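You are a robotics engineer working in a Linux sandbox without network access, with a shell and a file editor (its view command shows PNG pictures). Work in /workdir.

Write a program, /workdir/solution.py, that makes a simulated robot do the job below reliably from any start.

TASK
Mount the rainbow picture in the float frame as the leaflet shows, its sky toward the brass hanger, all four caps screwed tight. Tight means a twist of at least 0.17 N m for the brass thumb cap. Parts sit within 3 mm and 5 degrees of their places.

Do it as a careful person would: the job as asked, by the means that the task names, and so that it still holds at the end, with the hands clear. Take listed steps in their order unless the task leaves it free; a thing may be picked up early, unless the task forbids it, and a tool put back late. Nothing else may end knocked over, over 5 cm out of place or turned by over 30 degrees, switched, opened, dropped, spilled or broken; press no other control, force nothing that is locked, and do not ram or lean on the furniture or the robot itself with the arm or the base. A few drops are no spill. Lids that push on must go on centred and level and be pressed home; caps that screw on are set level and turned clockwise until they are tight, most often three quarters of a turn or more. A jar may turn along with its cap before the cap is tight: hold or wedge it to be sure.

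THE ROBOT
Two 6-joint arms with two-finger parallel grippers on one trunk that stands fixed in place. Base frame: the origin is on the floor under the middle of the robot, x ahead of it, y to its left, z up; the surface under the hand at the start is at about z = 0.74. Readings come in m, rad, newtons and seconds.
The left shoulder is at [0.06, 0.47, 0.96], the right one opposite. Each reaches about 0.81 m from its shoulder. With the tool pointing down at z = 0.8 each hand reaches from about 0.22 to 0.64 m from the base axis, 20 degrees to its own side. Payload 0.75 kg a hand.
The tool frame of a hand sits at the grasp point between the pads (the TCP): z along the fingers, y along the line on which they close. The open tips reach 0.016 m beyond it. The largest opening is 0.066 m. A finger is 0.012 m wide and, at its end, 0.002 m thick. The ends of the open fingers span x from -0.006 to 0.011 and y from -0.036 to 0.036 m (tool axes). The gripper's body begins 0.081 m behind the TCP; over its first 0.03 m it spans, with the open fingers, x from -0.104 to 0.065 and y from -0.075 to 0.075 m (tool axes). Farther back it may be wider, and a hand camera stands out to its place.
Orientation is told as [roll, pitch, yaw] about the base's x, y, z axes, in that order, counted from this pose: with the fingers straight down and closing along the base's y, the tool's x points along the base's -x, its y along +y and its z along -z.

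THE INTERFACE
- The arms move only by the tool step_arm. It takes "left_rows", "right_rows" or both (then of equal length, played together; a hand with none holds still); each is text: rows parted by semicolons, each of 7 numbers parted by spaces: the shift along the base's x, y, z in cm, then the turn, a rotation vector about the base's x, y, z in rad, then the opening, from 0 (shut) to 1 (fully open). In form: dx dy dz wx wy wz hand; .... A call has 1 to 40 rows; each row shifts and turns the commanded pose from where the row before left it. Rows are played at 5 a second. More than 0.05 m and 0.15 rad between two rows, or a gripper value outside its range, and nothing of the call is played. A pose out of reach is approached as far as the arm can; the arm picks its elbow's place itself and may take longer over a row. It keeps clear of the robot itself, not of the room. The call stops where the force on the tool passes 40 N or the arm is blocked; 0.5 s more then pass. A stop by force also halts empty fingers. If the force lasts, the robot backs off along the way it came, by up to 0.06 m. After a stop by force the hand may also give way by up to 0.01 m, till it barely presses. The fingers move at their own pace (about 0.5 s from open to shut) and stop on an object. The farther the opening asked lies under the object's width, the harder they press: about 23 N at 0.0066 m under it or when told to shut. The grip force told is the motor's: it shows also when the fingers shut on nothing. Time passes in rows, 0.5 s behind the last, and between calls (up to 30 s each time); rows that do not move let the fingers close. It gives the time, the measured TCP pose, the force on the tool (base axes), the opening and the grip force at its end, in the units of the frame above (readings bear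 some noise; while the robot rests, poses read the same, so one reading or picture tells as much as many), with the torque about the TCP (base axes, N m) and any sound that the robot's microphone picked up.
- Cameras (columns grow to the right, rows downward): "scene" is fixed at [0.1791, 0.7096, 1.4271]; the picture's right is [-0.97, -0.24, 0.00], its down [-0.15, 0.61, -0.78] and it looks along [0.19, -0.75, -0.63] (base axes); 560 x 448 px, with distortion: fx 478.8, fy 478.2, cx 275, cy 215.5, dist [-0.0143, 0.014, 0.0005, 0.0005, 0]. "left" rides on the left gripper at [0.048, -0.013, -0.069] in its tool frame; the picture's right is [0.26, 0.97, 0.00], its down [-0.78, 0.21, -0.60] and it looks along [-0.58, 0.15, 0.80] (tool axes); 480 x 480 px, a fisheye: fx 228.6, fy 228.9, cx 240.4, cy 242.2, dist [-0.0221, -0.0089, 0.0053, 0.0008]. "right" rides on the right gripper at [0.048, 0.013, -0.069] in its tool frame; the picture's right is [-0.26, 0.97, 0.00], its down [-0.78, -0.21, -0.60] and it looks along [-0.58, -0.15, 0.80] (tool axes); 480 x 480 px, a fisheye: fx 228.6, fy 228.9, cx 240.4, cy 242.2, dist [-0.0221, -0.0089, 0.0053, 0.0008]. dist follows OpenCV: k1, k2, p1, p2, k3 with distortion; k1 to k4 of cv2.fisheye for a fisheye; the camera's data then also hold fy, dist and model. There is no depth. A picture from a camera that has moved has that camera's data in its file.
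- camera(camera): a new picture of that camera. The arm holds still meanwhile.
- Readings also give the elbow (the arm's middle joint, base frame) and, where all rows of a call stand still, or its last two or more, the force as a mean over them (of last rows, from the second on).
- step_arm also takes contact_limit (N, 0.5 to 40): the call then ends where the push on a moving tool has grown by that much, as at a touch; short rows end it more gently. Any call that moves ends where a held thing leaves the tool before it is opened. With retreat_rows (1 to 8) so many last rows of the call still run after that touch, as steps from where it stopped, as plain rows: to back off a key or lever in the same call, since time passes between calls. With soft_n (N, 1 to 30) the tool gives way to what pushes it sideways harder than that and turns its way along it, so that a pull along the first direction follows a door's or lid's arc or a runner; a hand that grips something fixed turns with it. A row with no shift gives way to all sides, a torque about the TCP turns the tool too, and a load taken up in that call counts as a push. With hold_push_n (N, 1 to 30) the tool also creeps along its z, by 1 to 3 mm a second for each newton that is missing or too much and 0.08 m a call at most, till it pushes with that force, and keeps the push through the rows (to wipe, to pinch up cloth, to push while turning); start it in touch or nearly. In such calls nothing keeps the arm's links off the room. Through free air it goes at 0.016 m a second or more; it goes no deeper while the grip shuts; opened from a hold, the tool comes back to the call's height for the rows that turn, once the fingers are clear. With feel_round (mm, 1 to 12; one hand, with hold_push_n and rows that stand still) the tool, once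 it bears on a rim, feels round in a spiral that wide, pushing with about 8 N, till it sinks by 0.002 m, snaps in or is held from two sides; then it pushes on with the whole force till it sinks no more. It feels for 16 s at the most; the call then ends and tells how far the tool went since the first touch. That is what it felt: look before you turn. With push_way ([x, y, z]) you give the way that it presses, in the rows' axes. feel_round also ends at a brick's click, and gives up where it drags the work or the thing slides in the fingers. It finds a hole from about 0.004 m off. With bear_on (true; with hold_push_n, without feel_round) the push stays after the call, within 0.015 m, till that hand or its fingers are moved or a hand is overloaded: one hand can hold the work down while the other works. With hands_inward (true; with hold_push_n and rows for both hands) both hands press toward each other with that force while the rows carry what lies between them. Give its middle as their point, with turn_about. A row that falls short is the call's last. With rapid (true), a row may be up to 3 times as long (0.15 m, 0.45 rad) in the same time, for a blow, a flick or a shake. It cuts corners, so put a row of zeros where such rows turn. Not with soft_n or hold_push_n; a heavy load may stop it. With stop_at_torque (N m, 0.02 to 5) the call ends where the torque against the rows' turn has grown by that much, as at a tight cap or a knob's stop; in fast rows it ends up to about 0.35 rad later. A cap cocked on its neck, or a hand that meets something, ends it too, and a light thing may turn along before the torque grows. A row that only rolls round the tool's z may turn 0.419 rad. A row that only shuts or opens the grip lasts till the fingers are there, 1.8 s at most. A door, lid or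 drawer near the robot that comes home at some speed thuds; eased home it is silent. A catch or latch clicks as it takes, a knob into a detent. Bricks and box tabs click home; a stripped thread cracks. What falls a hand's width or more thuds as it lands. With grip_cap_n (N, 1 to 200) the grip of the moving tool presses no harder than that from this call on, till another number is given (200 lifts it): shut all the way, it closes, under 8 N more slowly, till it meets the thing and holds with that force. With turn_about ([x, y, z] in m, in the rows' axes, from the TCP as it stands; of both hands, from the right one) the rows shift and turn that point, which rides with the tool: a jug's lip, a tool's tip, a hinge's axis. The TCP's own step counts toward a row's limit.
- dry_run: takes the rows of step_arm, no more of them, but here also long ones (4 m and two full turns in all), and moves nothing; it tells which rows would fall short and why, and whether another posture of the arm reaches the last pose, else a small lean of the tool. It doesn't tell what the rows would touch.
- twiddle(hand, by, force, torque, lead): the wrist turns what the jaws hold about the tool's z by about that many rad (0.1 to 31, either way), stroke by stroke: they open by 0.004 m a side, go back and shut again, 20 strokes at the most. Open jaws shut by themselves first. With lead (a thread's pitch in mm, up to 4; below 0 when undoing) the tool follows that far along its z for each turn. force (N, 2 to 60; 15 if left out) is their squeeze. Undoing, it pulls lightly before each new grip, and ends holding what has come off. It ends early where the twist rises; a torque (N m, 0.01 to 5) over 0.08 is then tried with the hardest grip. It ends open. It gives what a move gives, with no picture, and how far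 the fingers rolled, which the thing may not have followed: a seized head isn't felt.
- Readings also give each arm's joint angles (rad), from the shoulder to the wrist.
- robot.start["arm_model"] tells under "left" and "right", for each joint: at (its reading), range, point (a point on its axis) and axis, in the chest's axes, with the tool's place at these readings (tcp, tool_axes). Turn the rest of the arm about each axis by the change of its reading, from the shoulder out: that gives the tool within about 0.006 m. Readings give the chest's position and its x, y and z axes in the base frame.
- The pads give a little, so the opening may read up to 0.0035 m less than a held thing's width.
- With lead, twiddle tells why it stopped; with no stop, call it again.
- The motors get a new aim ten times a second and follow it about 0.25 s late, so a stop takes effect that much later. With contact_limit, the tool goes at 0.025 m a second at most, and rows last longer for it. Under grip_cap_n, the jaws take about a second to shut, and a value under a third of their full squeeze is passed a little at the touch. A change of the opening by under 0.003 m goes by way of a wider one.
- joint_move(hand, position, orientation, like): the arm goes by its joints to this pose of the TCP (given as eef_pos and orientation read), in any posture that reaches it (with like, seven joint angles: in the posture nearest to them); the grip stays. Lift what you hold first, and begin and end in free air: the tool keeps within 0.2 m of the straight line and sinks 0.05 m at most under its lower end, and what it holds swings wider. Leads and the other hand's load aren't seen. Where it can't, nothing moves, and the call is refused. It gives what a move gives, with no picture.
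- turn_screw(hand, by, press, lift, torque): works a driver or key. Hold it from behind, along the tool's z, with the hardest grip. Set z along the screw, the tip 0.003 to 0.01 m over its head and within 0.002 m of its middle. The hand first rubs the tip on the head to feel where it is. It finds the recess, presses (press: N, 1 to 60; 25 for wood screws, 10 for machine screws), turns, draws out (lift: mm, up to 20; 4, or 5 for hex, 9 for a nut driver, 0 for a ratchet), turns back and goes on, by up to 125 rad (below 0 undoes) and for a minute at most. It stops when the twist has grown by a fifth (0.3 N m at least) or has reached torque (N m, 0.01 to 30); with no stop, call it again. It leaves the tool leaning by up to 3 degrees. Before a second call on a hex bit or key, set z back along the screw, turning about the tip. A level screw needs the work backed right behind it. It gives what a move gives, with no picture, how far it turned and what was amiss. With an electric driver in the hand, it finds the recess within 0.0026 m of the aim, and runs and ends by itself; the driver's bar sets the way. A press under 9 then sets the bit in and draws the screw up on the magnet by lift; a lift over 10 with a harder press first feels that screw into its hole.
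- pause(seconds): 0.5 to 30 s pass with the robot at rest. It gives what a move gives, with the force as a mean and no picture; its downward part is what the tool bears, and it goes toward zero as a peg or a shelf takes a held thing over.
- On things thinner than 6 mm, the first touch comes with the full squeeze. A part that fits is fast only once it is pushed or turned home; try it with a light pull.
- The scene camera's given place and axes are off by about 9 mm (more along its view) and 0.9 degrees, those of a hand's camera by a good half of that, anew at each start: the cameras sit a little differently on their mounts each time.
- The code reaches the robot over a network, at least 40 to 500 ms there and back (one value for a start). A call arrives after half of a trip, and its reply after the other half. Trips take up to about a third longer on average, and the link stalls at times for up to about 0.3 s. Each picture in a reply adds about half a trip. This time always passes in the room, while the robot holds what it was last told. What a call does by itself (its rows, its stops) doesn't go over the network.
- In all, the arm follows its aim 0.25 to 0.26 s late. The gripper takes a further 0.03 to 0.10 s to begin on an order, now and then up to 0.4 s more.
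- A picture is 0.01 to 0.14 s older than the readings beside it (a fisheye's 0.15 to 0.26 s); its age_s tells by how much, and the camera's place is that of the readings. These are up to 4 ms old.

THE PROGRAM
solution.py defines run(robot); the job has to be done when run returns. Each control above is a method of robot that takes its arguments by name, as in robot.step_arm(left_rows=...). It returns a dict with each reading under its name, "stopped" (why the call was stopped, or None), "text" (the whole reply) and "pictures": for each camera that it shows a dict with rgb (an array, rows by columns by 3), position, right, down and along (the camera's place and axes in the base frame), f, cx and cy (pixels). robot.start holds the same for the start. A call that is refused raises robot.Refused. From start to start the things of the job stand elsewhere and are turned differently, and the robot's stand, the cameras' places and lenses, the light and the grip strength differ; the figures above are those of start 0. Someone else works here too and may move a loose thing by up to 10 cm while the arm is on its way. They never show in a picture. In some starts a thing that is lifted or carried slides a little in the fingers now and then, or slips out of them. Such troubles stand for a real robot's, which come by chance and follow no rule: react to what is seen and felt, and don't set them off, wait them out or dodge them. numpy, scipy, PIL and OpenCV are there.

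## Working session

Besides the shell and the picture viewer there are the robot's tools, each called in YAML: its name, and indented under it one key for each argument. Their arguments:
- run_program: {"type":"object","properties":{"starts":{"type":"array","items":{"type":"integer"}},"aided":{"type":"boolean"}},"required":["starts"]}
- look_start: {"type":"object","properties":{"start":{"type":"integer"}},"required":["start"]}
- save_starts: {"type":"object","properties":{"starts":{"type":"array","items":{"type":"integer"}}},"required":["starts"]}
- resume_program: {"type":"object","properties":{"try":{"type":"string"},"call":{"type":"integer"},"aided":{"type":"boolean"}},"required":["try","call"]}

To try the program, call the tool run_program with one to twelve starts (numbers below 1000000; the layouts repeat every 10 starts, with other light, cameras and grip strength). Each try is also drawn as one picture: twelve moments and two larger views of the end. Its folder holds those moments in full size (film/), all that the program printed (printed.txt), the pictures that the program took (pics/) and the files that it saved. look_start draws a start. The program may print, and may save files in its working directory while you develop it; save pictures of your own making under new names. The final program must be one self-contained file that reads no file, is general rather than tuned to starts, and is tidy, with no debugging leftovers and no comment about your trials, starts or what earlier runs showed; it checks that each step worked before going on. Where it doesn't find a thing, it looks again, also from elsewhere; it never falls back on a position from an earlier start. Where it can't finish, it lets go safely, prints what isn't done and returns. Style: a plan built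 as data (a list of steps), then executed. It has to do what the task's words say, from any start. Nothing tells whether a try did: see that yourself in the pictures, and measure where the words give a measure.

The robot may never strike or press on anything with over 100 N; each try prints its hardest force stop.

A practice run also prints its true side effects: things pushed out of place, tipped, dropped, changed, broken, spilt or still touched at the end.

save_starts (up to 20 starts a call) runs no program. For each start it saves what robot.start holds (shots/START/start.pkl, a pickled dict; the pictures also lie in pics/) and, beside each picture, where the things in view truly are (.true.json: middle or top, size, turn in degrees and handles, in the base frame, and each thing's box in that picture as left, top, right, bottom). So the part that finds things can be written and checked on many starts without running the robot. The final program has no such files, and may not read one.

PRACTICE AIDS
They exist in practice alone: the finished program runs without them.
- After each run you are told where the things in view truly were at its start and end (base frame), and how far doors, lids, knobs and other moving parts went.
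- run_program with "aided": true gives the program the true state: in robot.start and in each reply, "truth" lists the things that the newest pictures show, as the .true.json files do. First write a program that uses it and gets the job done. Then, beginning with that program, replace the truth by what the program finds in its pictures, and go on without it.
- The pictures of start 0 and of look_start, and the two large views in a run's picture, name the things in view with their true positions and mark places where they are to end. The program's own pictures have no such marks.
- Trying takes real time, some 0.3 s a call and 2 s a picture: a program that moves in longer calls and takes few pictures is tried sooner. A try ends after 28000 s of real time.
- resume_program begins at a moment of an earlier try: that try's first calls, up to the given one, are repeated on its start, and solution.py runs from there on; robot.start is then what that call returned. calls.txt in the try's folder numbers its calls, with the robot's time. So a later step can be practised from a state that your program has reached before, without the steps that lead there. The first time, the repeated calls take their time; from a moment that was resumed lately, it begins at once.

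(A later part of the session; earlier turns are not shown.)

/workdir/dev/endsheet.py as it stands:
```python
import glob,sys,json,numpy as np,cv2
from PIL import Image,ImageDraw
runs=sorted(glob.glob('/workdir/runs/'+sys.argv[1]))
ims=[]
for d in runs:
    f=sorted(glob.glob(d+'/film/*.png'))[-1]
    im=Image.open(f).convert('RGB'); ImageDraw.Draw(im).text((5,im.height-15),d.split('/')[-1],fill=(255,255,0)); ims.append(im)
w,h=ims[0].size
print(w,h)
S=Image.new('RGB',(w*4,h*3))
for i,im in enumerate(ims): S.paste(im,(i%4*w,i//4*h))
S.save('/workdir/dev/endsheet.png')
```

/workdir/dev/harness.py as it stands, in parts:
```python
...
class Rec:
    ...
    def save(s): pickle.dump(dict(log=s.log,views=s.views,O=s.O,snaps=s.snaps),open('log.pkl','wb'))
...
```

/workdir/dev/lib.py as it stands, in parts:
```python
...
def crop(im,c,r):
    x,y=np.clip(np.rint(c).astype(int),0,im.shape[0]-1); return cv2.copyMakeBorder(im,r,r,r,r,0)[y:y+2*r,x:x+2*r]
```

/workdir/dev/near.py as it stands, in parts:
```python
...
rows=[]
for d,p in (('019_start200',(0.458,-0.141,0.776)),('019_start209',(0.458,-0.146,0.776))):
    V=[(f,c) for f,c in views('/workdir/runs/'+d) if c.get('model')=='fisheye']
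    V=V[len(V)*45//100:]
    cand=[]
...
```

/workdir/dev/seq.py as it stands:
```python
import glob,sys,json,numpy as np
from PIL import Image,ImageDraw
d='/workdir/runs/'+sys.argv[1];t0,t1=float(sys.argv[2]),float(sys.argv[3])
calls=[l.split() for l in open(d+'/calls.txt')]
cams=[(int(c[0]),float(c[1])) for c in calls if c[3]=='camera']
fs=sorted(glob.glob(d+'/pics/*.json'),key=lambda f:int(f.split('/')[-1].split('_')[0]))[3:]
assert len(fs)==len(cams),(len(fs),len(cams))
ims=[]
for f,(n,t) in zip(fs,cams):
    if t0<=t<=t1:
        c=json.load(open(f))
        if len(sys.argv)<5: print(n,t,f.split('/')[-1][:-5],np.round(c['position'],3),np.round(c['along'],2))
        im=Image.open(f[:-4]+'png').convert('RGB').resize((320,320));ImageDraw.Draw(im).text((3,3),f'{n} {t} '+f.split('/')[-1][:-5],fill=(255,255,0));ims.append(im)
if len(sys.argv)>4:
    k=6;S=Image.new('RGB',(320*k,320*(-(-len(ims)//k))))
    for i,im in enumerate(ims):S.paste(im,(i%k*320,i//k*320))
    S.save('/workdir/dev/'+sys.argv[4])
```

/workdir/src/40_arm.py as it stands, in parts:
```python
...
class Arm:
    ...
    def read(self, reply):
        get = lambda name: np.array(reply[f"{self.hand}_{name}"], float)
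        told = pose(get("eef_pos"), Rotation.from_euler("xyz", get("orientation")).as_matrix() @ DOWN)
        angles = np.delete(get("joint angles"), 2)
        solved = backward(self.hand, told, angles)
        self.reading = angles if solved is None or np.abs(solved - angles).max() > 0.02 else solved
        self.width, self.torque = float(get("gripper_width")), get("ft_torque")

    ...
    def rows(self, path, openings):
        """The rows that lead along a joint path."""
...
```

```bash
cd /workdir && python dev/endsheet.py '020_*' && python - <<'E'
s=open('/workdir/dev/near.py').read()
s=s.replace("(('019_start200',(0.458,-0.141,0.776)),('019_start209',(0.458,-0.146,0.776)))","(('020_start55715',(0.514,0.028,0.776)),('020_start83029',(0.457,0.027,0.776)),('020_start83029',(0.453,-0.143,0.776)),('020_start4478',(0.556,-0.143,0.776)))").replace("d[-3:]","d[9:]").replace('V[len(V)*45//100:]','V[len(V)*40//100:]').replace('el<1.15','el<1.3')
open('/workdir/dev/near2.py','w').write(s)
E
python dev/near2.py; python dev/seq.py 020_start19566 560 760; echo; python dev/seq.py 020_start61307 1180 1660 | awk '{print $1,$2,$3,$4,$5,$6,$7}' | tr '\n' ';'
```

```text
640 400
255 561.7 292_left [ 0.25  -0.018  0.829] [ 0.31 -0.63 -0.71]
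257 563.9 294_left [ 0.252 -0.02   0.83 ] [ 0.32 -0.64 -0.7 ]
259 565.7 296_left [ 0.251 -0.018  0.828] [ 0.31 -0.63 -0.71]
262 571.4 299_left [0.406 0.014 0.895] [ 0.71  0.23 -0.66]
264 573.6 301_left [0.412 0.015 0.882] [ 0.69  0.23 -0.69]
266 575.8 303_left [0.411 0.016 0.872] [ 0.69  0.22 -0.69]
268 578.2 305_left [0.41  0.016 0.876] [ 0.73  0.23 -0.64]
270 580.4 307_left [0.408 0.017 0.876] [ 0.73  0.22 -0.65]
272 582.7 310_left [0.409 0.018 0.876] [ 0.73  0.23 -0.65]
274 584.8 312_left [0.412 0.017 0.873] [ 0.73  0.23 -0.64]
276 587.3 314_left [0.41  0.017 0.878] [ 0.73  0.22 -0.65]
278 589.5 316_left [0.408 0.016 0.878] [ 0.73  0.23 -0.64]
280 591.5 318_left [0.409 0.016 0.87 ] [ 0.73  0.23 -0.64]
282 594.0 320_left [0.407 0.019 0.874] [ 0.73  0.24 -0.64]
284 596.3 322_left [0.409 0.018 0.88 ] [ 0.74  0.22 -0.64]
286 598.1 324_left [0.408 0.02  0.876] [ 0.73  0.23 -0.64]
288 600.2 326_left [0.408 0.017 0.87 ] [ 0.74  0.23 -0.64]
290 602.6 328_left [0.406 0.017 0.879] [ 0.74  0.23 -0.63]
292 604.4 330_left [0.406 0.018 0.875] [ 0.73  0.23 -0.64]
294 606.7 332_left [0.406 0.018 0.878] [ 0.74  0.22 -0.64]
296 608.8 334_left [0.407 0.017 0.869] [ 0.74  0.22 -0.63]
298 611.2 336_left [0.408 0.018 0.878] [ 0.74  0.23 -0.64]
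300 613.2 338_left [0.409 0.017 0.87 ] [ 0.74  0.22 -0.64]
302 615.7 341_left [0.407 0.02  0.877] [ 0.73  0.23 -0.64]
304 618.3 343_left [0.396 0.017 0.856] [ 0.85  0.22 -0.48]
306 620.9 345_left [0.396 0.016 0.86 ] [ 0.88  0.22 -0.43]
308 623.1 347_left [0.396 0.017 0.858] [ 0.88  0.22 -0.43]
310 625.2 349_left [0.397 0.016 0.855] [ 0.88  0.21 -0.42]
312 627.7 351_left [0.399 0.02  0.858] [ 0.88  0.22 -0.42]
314 629.9 353_left [0.399 0.021 0.858] [ 0.88  0.22 -0.42]
316 632.1 355_left [0.398 0.019 0.859] [ 0.88  0.22 -0.43]
318 634.2 357_left [0.4   0.018 0.854] [ 0.88  0.21 -0.42]
320 636.8 359_left [0.394 0.02  0.86 ] [ 0.88  0.21 -0.43]
322 638.8 361_left [0.393 0.018 0.85 ] [ 0.88  0.22 -0.42]
324 643.9 363_left [ 0.251 -0.007  0.83 ] [ 0.32 -0.81 -0.49]
326 646.1 366_left [ 0.249 -0.007  0.812] [ 0.31 -0.82 -0.48]
330 651.6 370_left [ 0.248 -0.006  0.892] [ 0.32 -0.81 -0.49]
333 659.8 373_right [ 0.196 -0.039  0.898] [ 0.69 -0.53 -0.49]
335 664.4 375_right [ 0.232 -0.157  0.899] [ 0.54  0.67 -0.51]
337 668.7 377_right [ 0.351 -0.122  0.899] [-0.66  0.51 -0.56]
342 691.0 383_left [ 0.241 -0.027  0.891] [ 0.43 -0.57 -0.7 ]
344 693.5 385_left [ 0.244 -0.027  0.858] [ 0.43 -0.57 -0.7 ]
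346 696.0 387_left [ 0.244 -0.027  0.829] [ 0.42 -0.57 -0.7 ]
348 698.3 389_left [ 0.243 -0.027  0.829] [ 0.42 -0.57 -0.7 ]
351 703.6 392_left [0.404 0.02  0.895] [ 0.71  0.23 -0.67]
353 705.5 394_left [0.406 0.018 0.881] [ 0.71  0.23 -0.67]
355 707.7 396_left [0.406 0.02  0.88 ] [ 0.71  0.23 -0.66]
357 709.7 398_left [0.405 0.019 0.871] [ 0.71  0.23 -0.67]
360 712.4 401_left [0.407 0.019 0.912] [ 0.71  0.23 -0.67]
362 715.0 403_left [ 0.41  -0.01   0.921] [ 0.65  0.55 -0.53]
364 717.5 405_left [ 0.409 -0.009  0.886] [ 0.65  0.55 -0.53]
366 719.9 407_left [ 0.408 -0.01   0.863] [ 0.65  0.55 -0.53]
368 722.1 409_left [ 0.409 -0.008  0.859] [ 0.65  0.55 -0.52]
370 724.3 411_left [ 0.41  -0.011  0.864] [ 0.65  0.54 -0.53]
372 726.1 413_left [ 0.409 -0.009  0.858] [ 0.64  0.55 -0.53]
378 741.9 420_left [ 0.411 -0.008  0.863] [ 0.65  0.55 -0.53]
380 743.7 422_left [ 0.41  -0.01   0.862] [ 0.65  0.55 -0.53]
385 757.2 427_left [ 0.411 -0.011  0.861] [ 0.65  0.55 -0.53]

540 1181.8 589_left [0.297 0.051 0.879] [;542 1184.2 591_left [0.297 0.053 0.879] [;547 1190.8 596_left [0.297 0.053 0.876] [;549 1193.2 598_left [0.298 0.052 0.88 ];551 1195.2 600_left [0.298 0.053 0.879] [;557 1201.8 606_left [0.32 0.077 0.878] [;559 1205.4 608_left [0.372 0.073 0.876] [-0.37;561 1207.7 610_left [0.371 0.072 0.878] [-0.36;567 1213.9 616_left [0.39 0.045 0.878] [-0.59;570 1224.5 619_left [ 0.348 -0.014 0.874];572 1226.9 621_left [ 0.351 -0.013 0.88;574 1228.8 623_left [ 0.351 -0.013 0.877];580 1235.9 630_left [ 0.318 -0.008 0.877];584 1246.5 634_right [ 0.439 -0.494 0.903];586 1249.1 636_right [ 0.439 -0.493 0.868];588 1251.7 638_right [ 0.439 -0.491 0.84;593 1261.6 643_right [ 0.421 -0.304 0.979];595 1265.6 645_right [ 0.405 -0.356 0.98;597 1269.6 647_right [ 0.455 -0.39 0.982];599 1279.9 649_right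 [ 0.398 -0.31 0.9;601 1284.5 651_right [ 0.331 -0.413 0.898];603 1288.9 653_right [ 0.429 -0.479 0.897];606 1298.3 656_right [ 0.44 -0.385 0.909];608 1300.9 659_right [ 0.44 -0.383 0.876];610 1303.5 661_right [ 0.441 -0.383 0.847];613 1311.7 664_right [ 0.239 -0.149 0.802];615 1313.0 666_right [ 0.239 -0.147 0.799];619 1317.1 670_right [ 0.239 -0.148 0.852];621 1323.1 672_right [ 0.207 -0.082 0.902];623 1327.3 674_right [ 0.285 -0.121 0.903];626 1333.8 677_right [ 0.222 -0.043 0.978];628 1337.7 679_right [ 0.248 -0.096 0.98;630 1341.7 681_right [ 0.307 -0.086 0.982];633 1358.0 684_left [0.296 0.162 0.998] [;635 1361.0 686_left [0.466 0.088 0.941] [;637 1364.3 688_left [0.446 0.178 0.932] [;639 1368.1 690_left [0.476 0.291 0.941] [;641 1373.7 693_left [0.319 0.372 0.932] [;643 1376.9 695_left [0.219 0.257 0.948] [;646 1383.3 698_right [ 0.294 -0.22 1.005];648 1386.3 700_right [ 0.473 -0.131 0.95;650 1389.5 702_right [ 0.442 -0.229 0.934];652 1393.3 704_right [ 0.473 -0.342 0.94;654 1398.7 706_right [ 0.318 -0.436 0.935];656 1401.8 708_right [ 0.216 -0.313 0.95;658 1415.3 710_right [0.197 0.012 0.898] [;660 1419.7 712_right [ 0.237 -0.1 0.898];662 1424.1 714_right [ 0.349 -0.063 0.897];667 1444.5 719_left [0.284 0.004 0.913] [-0.12;669 1447.1 722_left [0.283 0.004 0.877] [-0.12;671 1449.8 724_left [0.284 0.003 0.849] [-0.12;674 1459.6 727_left [0.244 0.095 0.805] [;676 1462.0 729_left [0.244 0.094 0.788] [;680 1468.0 733_left [0.244 0.093 0.853] [;683 1480.2 736_right [ 0.248 -0.094 0.835];685 1482.8 738_right [ 0.243 -0.094 0.803];687 1485.4 740_right [ 0.242 -0.093 0.775];690 1493.3 743_right [ 0.343 -0.124 0.912];692 1495.3 745_right [ 0.347 -0.124 0.905];694 1497.3 747_right [ 0.346 -0.126 0.902];696 1499.5 749_right [ 0.346 -0.126 0.894];698 1502.0 751_right [ 0.346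 -0.126 0.902];700 1504.4 753_right [ 0.344 -0.128 0.902];702 1506.6 755_right [ 0.344 -0.128 0.894];704 1509.2 757_right [ 0.344 -0.13 0.903];706 1511.6 759_right [ 0.342 -0.131 0.904];708 1513.8 761_right [ 0.343 -0.131 0.894];710 1516.3 763_right [ 0.342 -0.131 0.901];712 1518.7 765_right [ 0.341 -0.132 0.902];714 1520.9 767_right [ 0.342 -0.132 0.894];716 1523.5 770_right [ 0.339 -0.135 0.9;718 1525.8 772_right [ 0.337 -0.136 0.903];720 1528.0 774_right [ 0.337 -0.135 0.894];722 1530.6 776_right [ 0.337 -0.136 0.904];724 1533.0 778_right [ 0.337 -0.138 0.903];726 1535.2 780_right [ 0.337 -0.137 0.894];728 1537.8 782_right [ 0.335 -0.137 0.902];730 1540.1 784_right [ 0.333 -0.139 0.901];732 1542.5 786_right [ 0.333 -0.138 0.903];734 1544.7 788_right [ 0.333 -0.139 0.899];736 1547.3 790_right [ 0.334 -0.141 0.903];738 1549.6 792_right [ 0.335 -0.14 0.894];740 1552.2 794_right [ 0.334 -0.14 0.901];742 1554.5 796_right [ 0.335 -0.141 0.903];744 1557.0 798_right [ 0.335 -0.144 0.902];746 1559.2 800_right [ 0.335 -0.143 0.894];748 1561.8 802_right [ 0.332 -0.144 0.902];750 1564.1 804_right [ 0.33 -0.146 0.904];752 1566.3 806_right [ 0.329 -0.147 0.898];754 1572.1 808_right [ 0.493 -0.251 0.872];756 1574.7 810_right [ 0.491 -0.257 0.855];760 1579.6 814_right [ 0.492 -0.258 0.929];762 1583.8 816_right [ 0.456 -0.161 0.898];764 1588.4 818_right [ 0.421 -0.277 0.899];766 1592.8 820_right [ 0.534 -0.311 0.897];771 1604.0 826_right [ 0.448 -0.226 0.896];773 1606.6 828_right [ 0.449 -0.226 0.866];775 1609.2 830_right [ 0.45 -0.227 0.837];778 1613.6 833_right [ 0.281 -0.145 0.903];780 1615.5 835_right [ 0.281 -0.146 0.889];782 1617.8 837_right [ 0.281 -0.146 0.879];785 1620.7 840_right [ 0.281 -0.146 0.917];787 1628.7 842_right [ 0.376 -0.153 0.944];789 1631.3 844_right [ 0.375 -0.154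 0.908];791 1634.1 846_right [ 0.375 -0.154 0.882];798 1658.8 853_right [ 0.373 -0.154 0.88;
```

View /workdir/dev/endsheet.png

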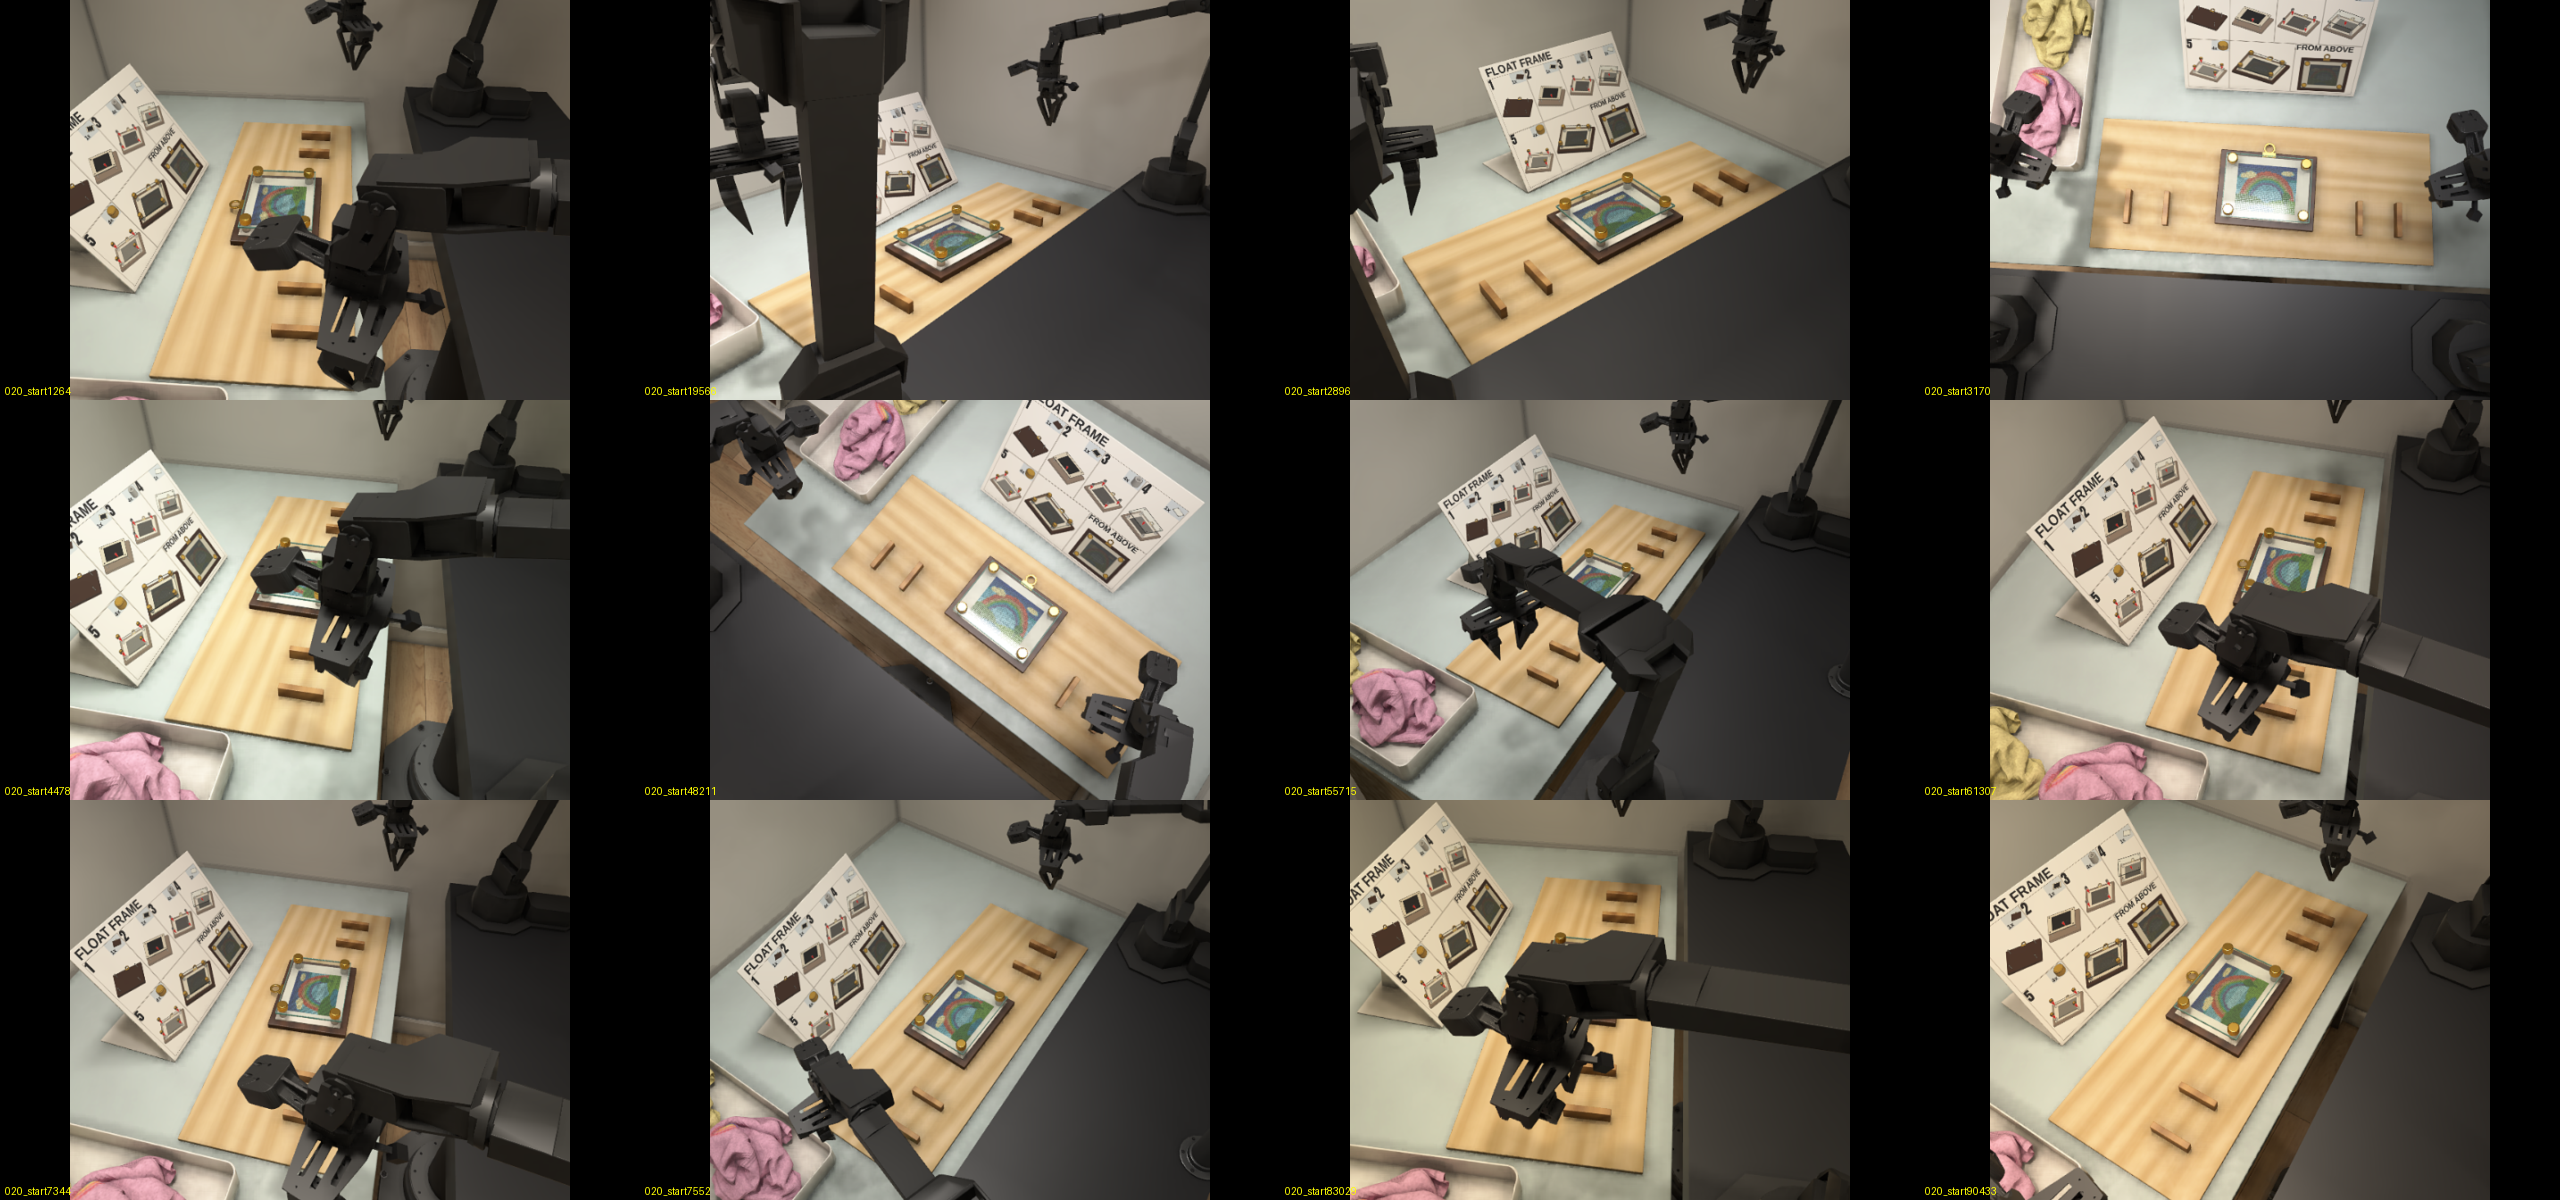

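View /workdir/dev/near.png

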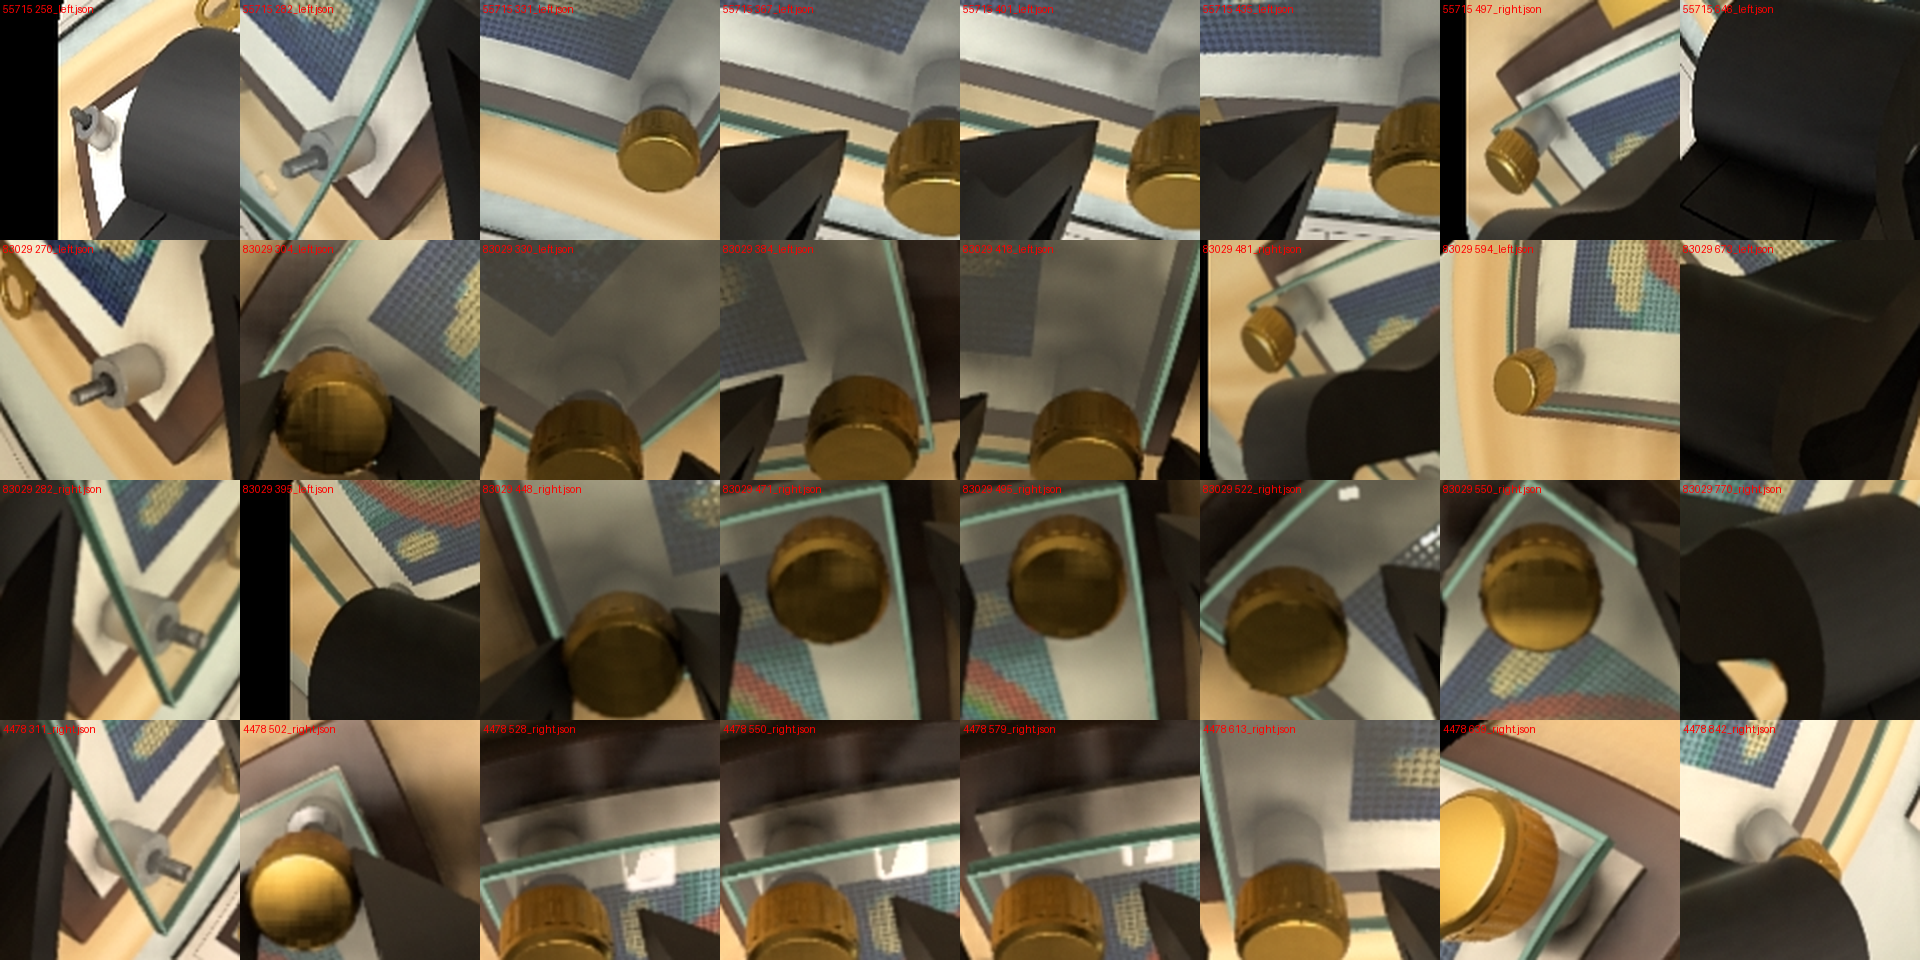

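```bash
cd /workdir && cat > dev/crops.py <<'E'
import sys
from PIL import Image,ImageDraw
import glob
out=sys.argv[1];rows=[]
for a in sys.argv[2:]:
    d,ns=a.split(':');row=[]
    for n in ns.split(','):
        f=glob.glob(f'/workdir/runs/{d}/pics/{int(n):03d}_*.png')[0]
        im=Image.open(f).convert('RGB').crop((150,110,330,290)).resize((300,300),Image.LANCZOS);ImageDraw.Draw(im).text((3,3),d[9:]+' '+n,fill=(255,0,0));row.append(im)
    rows.append(row)
S=Image.new('RGB',(300*max(map(len,rows)),300*len(rows)))
for j,r in enumerate(rows):
    for i,im in enumerate(r):S.paste(im,(300*i,300*j))
S.save('/workdir/dev/'+out)
E
python dev/crops.py a.png 020_start19566:296,299,301,303,305,312 020_start19566:318,338,343,349,361,363 020_start61307:740,743,745,747,749,751 020_start61307:755,767,780,800,806,808; sed -n 150,196p src/70_small.py; sed -n 214,330p src/70_small.py
```

```text
        steep = unit(view.place - part.place)[2] > 0.55
        if refit(kit, [view], part, 0.005 if height else 0.0025) < (0.25 if steep else 0.12):
            lose(rig, arm, part, part.place, "was no longer in its place")
        part.T = part.T if steep else before
        if np.linalg.norm(gap(view.tool, over(0.0))[:3]) < 0.0016:
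            break
        rig.descend(arm, over(height), Z if height else up)
    else:
        view = rig.look(arm)
    rig.grip(arm, 0.0)
    if up is not Z:
        rig.move(arm, over(HOVER))
    if not holding(arm, part, transfer.hold):
        lose(rig, arm, part, part.place, "was not caught")
    kit.parts.remove(part)
    arm.load, part.laid = part, over(0.0) @ transfer.hold
    arm.hold = part.caught = pose((inverse(view.tool) @ part.T)[:3, 3] * (1, 0, 1), transfer.hold[:3, :3])


def check_load(rig, arm):
    if not holding(arm, arm.load, arm.hold):
        lose(rig, arm, arm.load, arm.T[:3, 3], "slipped out of the hand")


def watch_load(rig, arm, look):
    """Takes a picture and finds how the part sits in the jaws, where it may have slid."""
    check_load(rig, arm)
    part, view, results = arm.load, look(arm), []
    in_tool = np.kron(np.eye(2), view.tool[:3, :3])
    for shift, spin, search in ((0.001, 0.015, ((5, 3, 2), 0)), (0.003, 0.15, ((14, 4, 2), 150))):
        part.T, part.slack = view.tool @ part.caught, in_tool @ slack((shift, 0.0004, shift), (0, spin, 0))
        results.append((Fit([view], [part], (), *search).support(part), inverse(view.tool) @ part.T))
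    (firm, arm.hold), (slid, hold) = results
    if slid > firm + 0.12:
        arm.hold = part.caught = hold
    part.T, part.slack = view.tool @ arm.hold, slack()


def steer(rig, arm, goal, tolerance):
    """Brings the held part to the pose that goal() gives."""
    for _ in range(3):
        rig.descend(arm, goal() @ inverse(arm.hold))
        watch_load(rig, arm, rig.look)
        if np.linalg.norm(gap(arm.load.T, goal())[:2]) < tolerance:
            return



def set_down(rig, arm, goal):
    part = arm.load
    bring(rig, arm, goal)
    steer(rig, arm, lambda: shifted(goal, Z * 0.006), 0.004)
    rig.move(arm, shifted(goal, -Z * 0.001) @ inverse(arm.hold), pace=CREEP)
    release(rig, arm, lambda: goal)
    rig.kit.parts.append(part)


def put_down(rig, arm):
    """Frees the hand of a small part, at worst where it was taken from, and has a new look at it."""
    check_load(rig, arm)
    part = arm.load
    goals = [part.laid, *resting_goals(part, free_spots(rig, part)[::8])]
    set_down(rig, arm, easiest(rig, arm, part, arm.hold, goals)[1])
    rig.kit.parts.remove(part)
    rig.kit.parts.append(inspect(rig, part) or part)


def put_aside(rig, part):
    """Moves a part to where both hands reach it, upright if that can be done in one go."""
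    spots, ways = free_spots(rig, part), ways_to_take(rig, part)
    upright, lying = (best_transfer(rig, ways, resting_goals(part, spots[:9:3], posture)) for posture in (False, True))
    transfer = upright if upright.cost < lying.cost + DETOUR_COST else lying
    if transfer.cost == np.inf:
        lose(rig, rig.nearest(part.place), part, part.place, "cannot be reached")
    pick(rig, transfer)
    set_down(rig, transfer.arm, transfer.goal)


def allowance(drifts):
    """How far aside to aim after lowerings that failed with these drifts: against them, and ever wider round about."""
    count, total = len(drifts), np.clip(drifts, -0.003, 0.003).sum(0)
    return heading(2.4 * count) * 0.0007 * np.sqrt(max(0, count - 1)) - (X + Y) * total / (count + 0.7)


def slip_on(rig, arm, index, axes):
    """Lowers the held part over a stud. Returns whether it has gone on."""
    part, back, drifts = arm.load, rig.kit.back, []
    touch = STUD_TOP + part.height / 2
    at = lambda height: pose(back.stud(index, touch + height) + allowance(drifts), axes)
    for _ in range(10):
        steer(rig, arm, lambda: at(0.005), 0.0012)
        check_in_place(rig.kit, part.place)
        rig.move(arm, at(-part.entry) @ inverse(arm.hold), pace=CREEP)
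        watch_load(rig, arm, rig.peek)
        if part.place[2] < touch - 0.5 * part.entry:
            return True
        drifts.append(part.place - at(0.0)[:3, 3])
    return False


def choose_transfer(rig, kind, index):
    """Shares the loose parts out among the studs still bare; this stud's part is brought nearer if need be."""
    kit = rig.kit
    for _ in range(4):
        parts = [part for part in kit.parts if isinstance(part, kind)]
        studs = range(index, len(STUDS))[:len(parts)]
        takes = [ways_to_take(rig, part) for part in parts]
        table = [[best_transfer(rig, ways, stud_goals(kit, kind, stud)) for stud in studs] for ways in takes]
        costs = np.minimum([[transfer.cost for transfer in row] for row in table],
                           [[DETOUR_COST + (ways[0].cost if ways else 99)] for ways in takes])
        chosen, *_ = min(itertools.permutations(range(len(parts)), len(studs)),
                         key=lambda order: sum(costs[row, column] for column, row in enumerate(order)))
        if table[chosen][0].cost <= costs[chosen, 0]:
            return table[chosen][0]
        put_aside(rig, parts[chosen])
    raise Trouble(f"no {kind.name} can be brought to the stud")


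def mount_part(rig, kind, index):
    """Puts a spacer or a cap on a stud."""
    kit = rig.kit
    if kit.back.on_stud(kind, index):
        return
    take_stock(rig, kind)
    transfer = choose_transfer(rig, kind, index)
    arm, part, axes = transfer.arm, transfer.part, transfer.goal[:3, :3]
    pick(rig, transfer)
    bring(rig, arm, transfer.goal)
    if not slip_on(rig, arm, index, axes):
        raise Trouble(f"the {kind.name} would not go on its stud")
    depths = np.arange(0.004, part.place[2] - kind.rest - 0.001, 0.002)
    lower = [shifted(arm.T, -Z * depth) for depth in depths]
    lower = list(itertools.takewhile(lambda T: strain(rig, arm, T, clear_opening(part)) < SQUEEZE_COST, lower))
    if lower:
        rig.move(arm, lower[-1], pace=CREEP)
    release(rig, arm, lambda: pose(kit.back.stud(index, kind.rest)))
    part.T = pose(kit.back.stud(index, kind.rest))
    kit.back.mount(part)
```

View /workdir/dev/a.png

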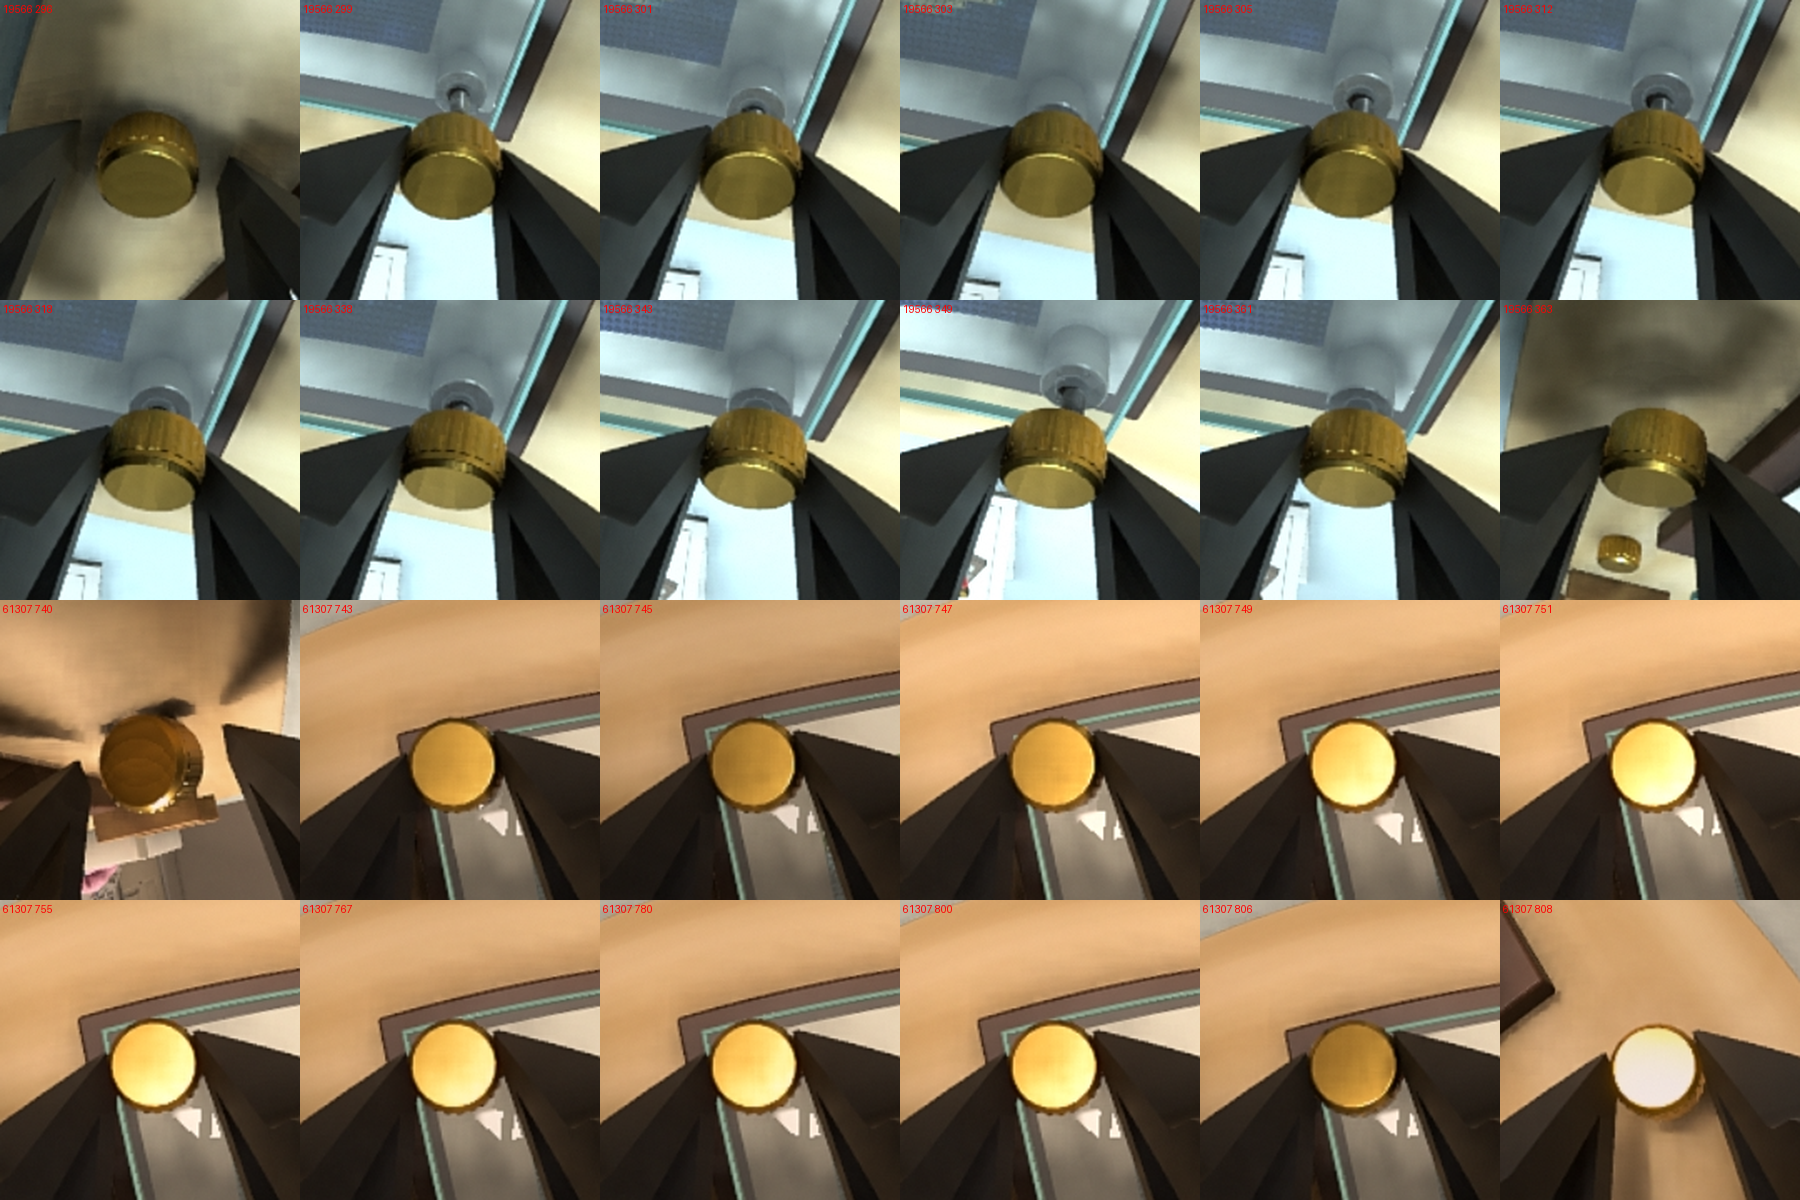

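```bash
cd /workdir && python dev/seq.py 020_start1264 300 800 | awk '{z=$0; gsub(/[\[\]]/," ",z); split(z,a," "); if (a[6]>0.965) print a[1],a[2],a[3],a[4],a[5],a[6]}'; python dev/seq.py 020_start61307 1250 1335 b.png; cmp solution.py runs/020_start1264/solution.py && cmp solution.py runs/019_start200/solution.py && echo same; grep -nE "open\(|truth|pickle|imwrite|\.save\(|np\.load|import " solution.py; grep -n "#" solution.py | cut -c1-130; sed -n 1,14p solution.py
```

```text
214 479.4 249_left 0.449 0.031 0.974
same
6:import collections
7:import contextlib
8:import functools
9:import itertools
11:import cv2
12:import numpy as np
13:from scipy import ndimage
14:from scipy.spatial.transform import Rotation
16:# ---------------------------------------------------------------- poses and kinematics
122:# ---------------------------------------------------------------- pictures and edge fitting
347:# ---------------------------------------------------------------- the kit
348:# Kit axes: the origin lies on the table under the frame's place on the board, x toward the hanger, z up.
604:# ---------------------------------------------------------------- the arms
618:# A finger's cross-sections: z, least x, greatest x, thickness.
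621:# Opposite corners of the gripper's rail, side block, camera (front and top) and wrist.
792:# ---------------------------------------------------------------- moving and looking
1008:# ---------------------------------------------------------------- finding things
1010:# What each hand looks at on its own side: x, y, the camera's distance, its twist and its lean.
1013:# Where a hand goes when it does not see the frame: its first joint, and its roll.
1309:# ---------------------------------------------------------------- moving spacers and caps
1613:# ---------------------------------------------------------------- mounting the plates
1614:# A plate is pinched at one edge. Its far holes go on first, over a finger of the other hand, which
1615:# keeps it from wedging; then it is let down level.
1863:# ---------------------------------------------------------------- screwing the caps
1986:# ---------------------------------------------------------------- the plan
"""Mounts the rainbow picture in the float frame: picture, four spacers, pane, four caps.

The arms' readings are too rough for 1 mm fits, so every hand picture is placed by the edges of
the board and the frame, and every part is steered by what the pictures show.
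"""
import collections
import contextlib
import functools
import itertools

import cv2
import numpy as np
from scipy import ndimage
from scipy.spatial.transform import Rotation
```

View /workdir/dev/b.png

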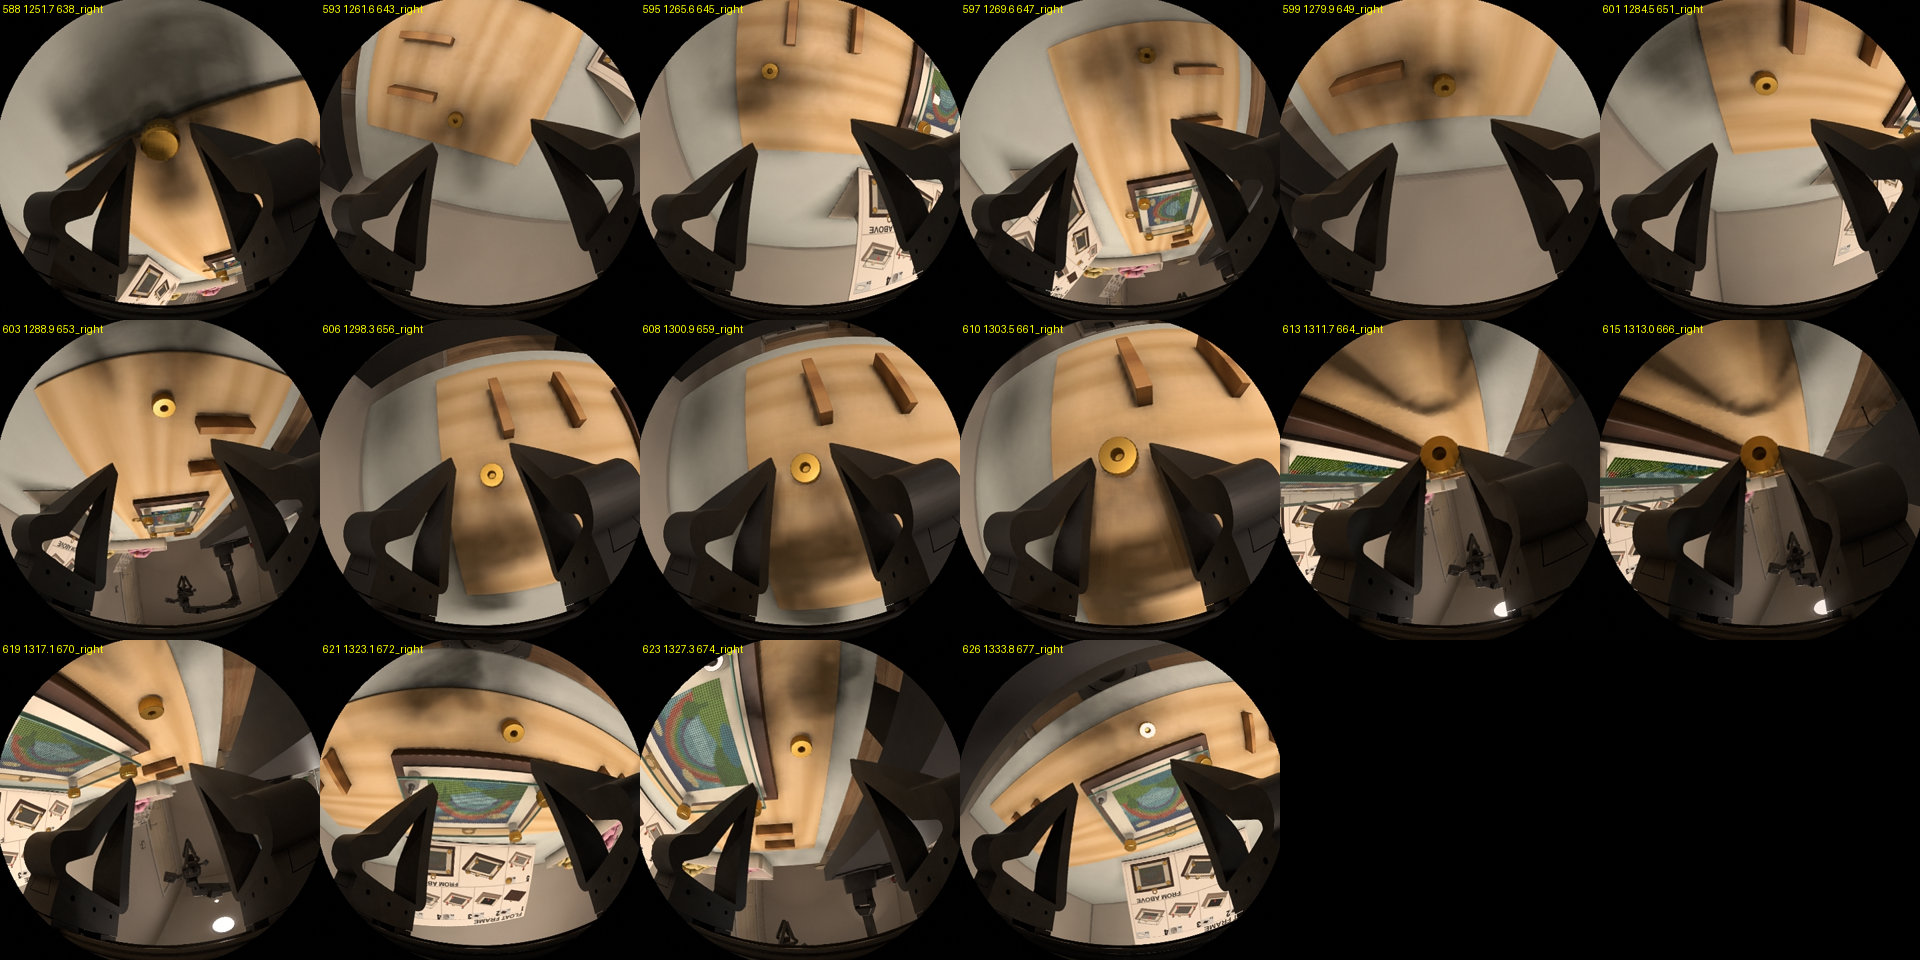

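```bash
cd /workdir && python dev/seq.py 020_start1264 462 512 b.png
```

```text
(no output)
```

View /workdir/dev/b.png

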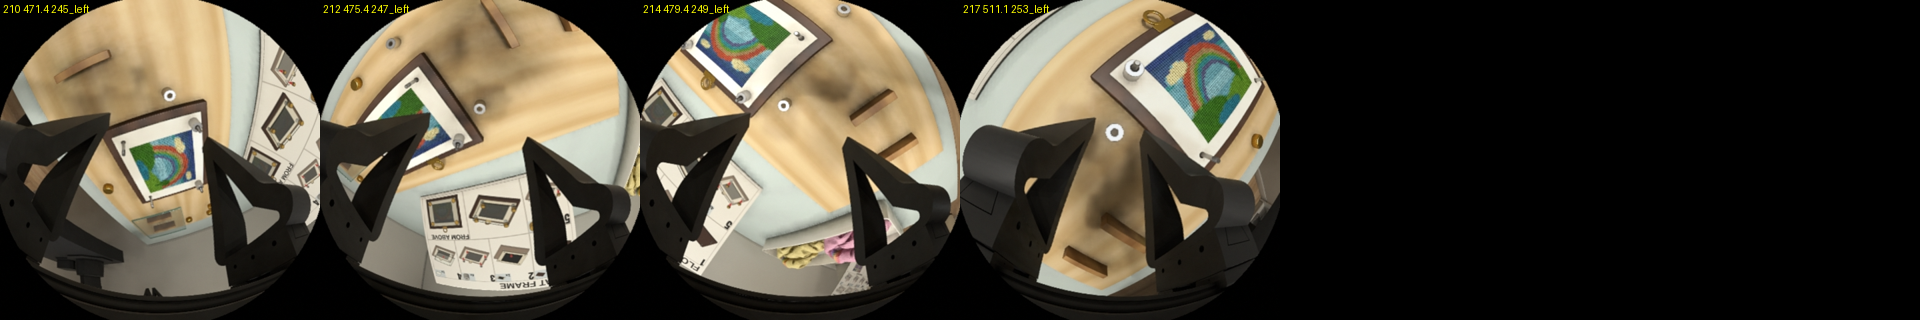

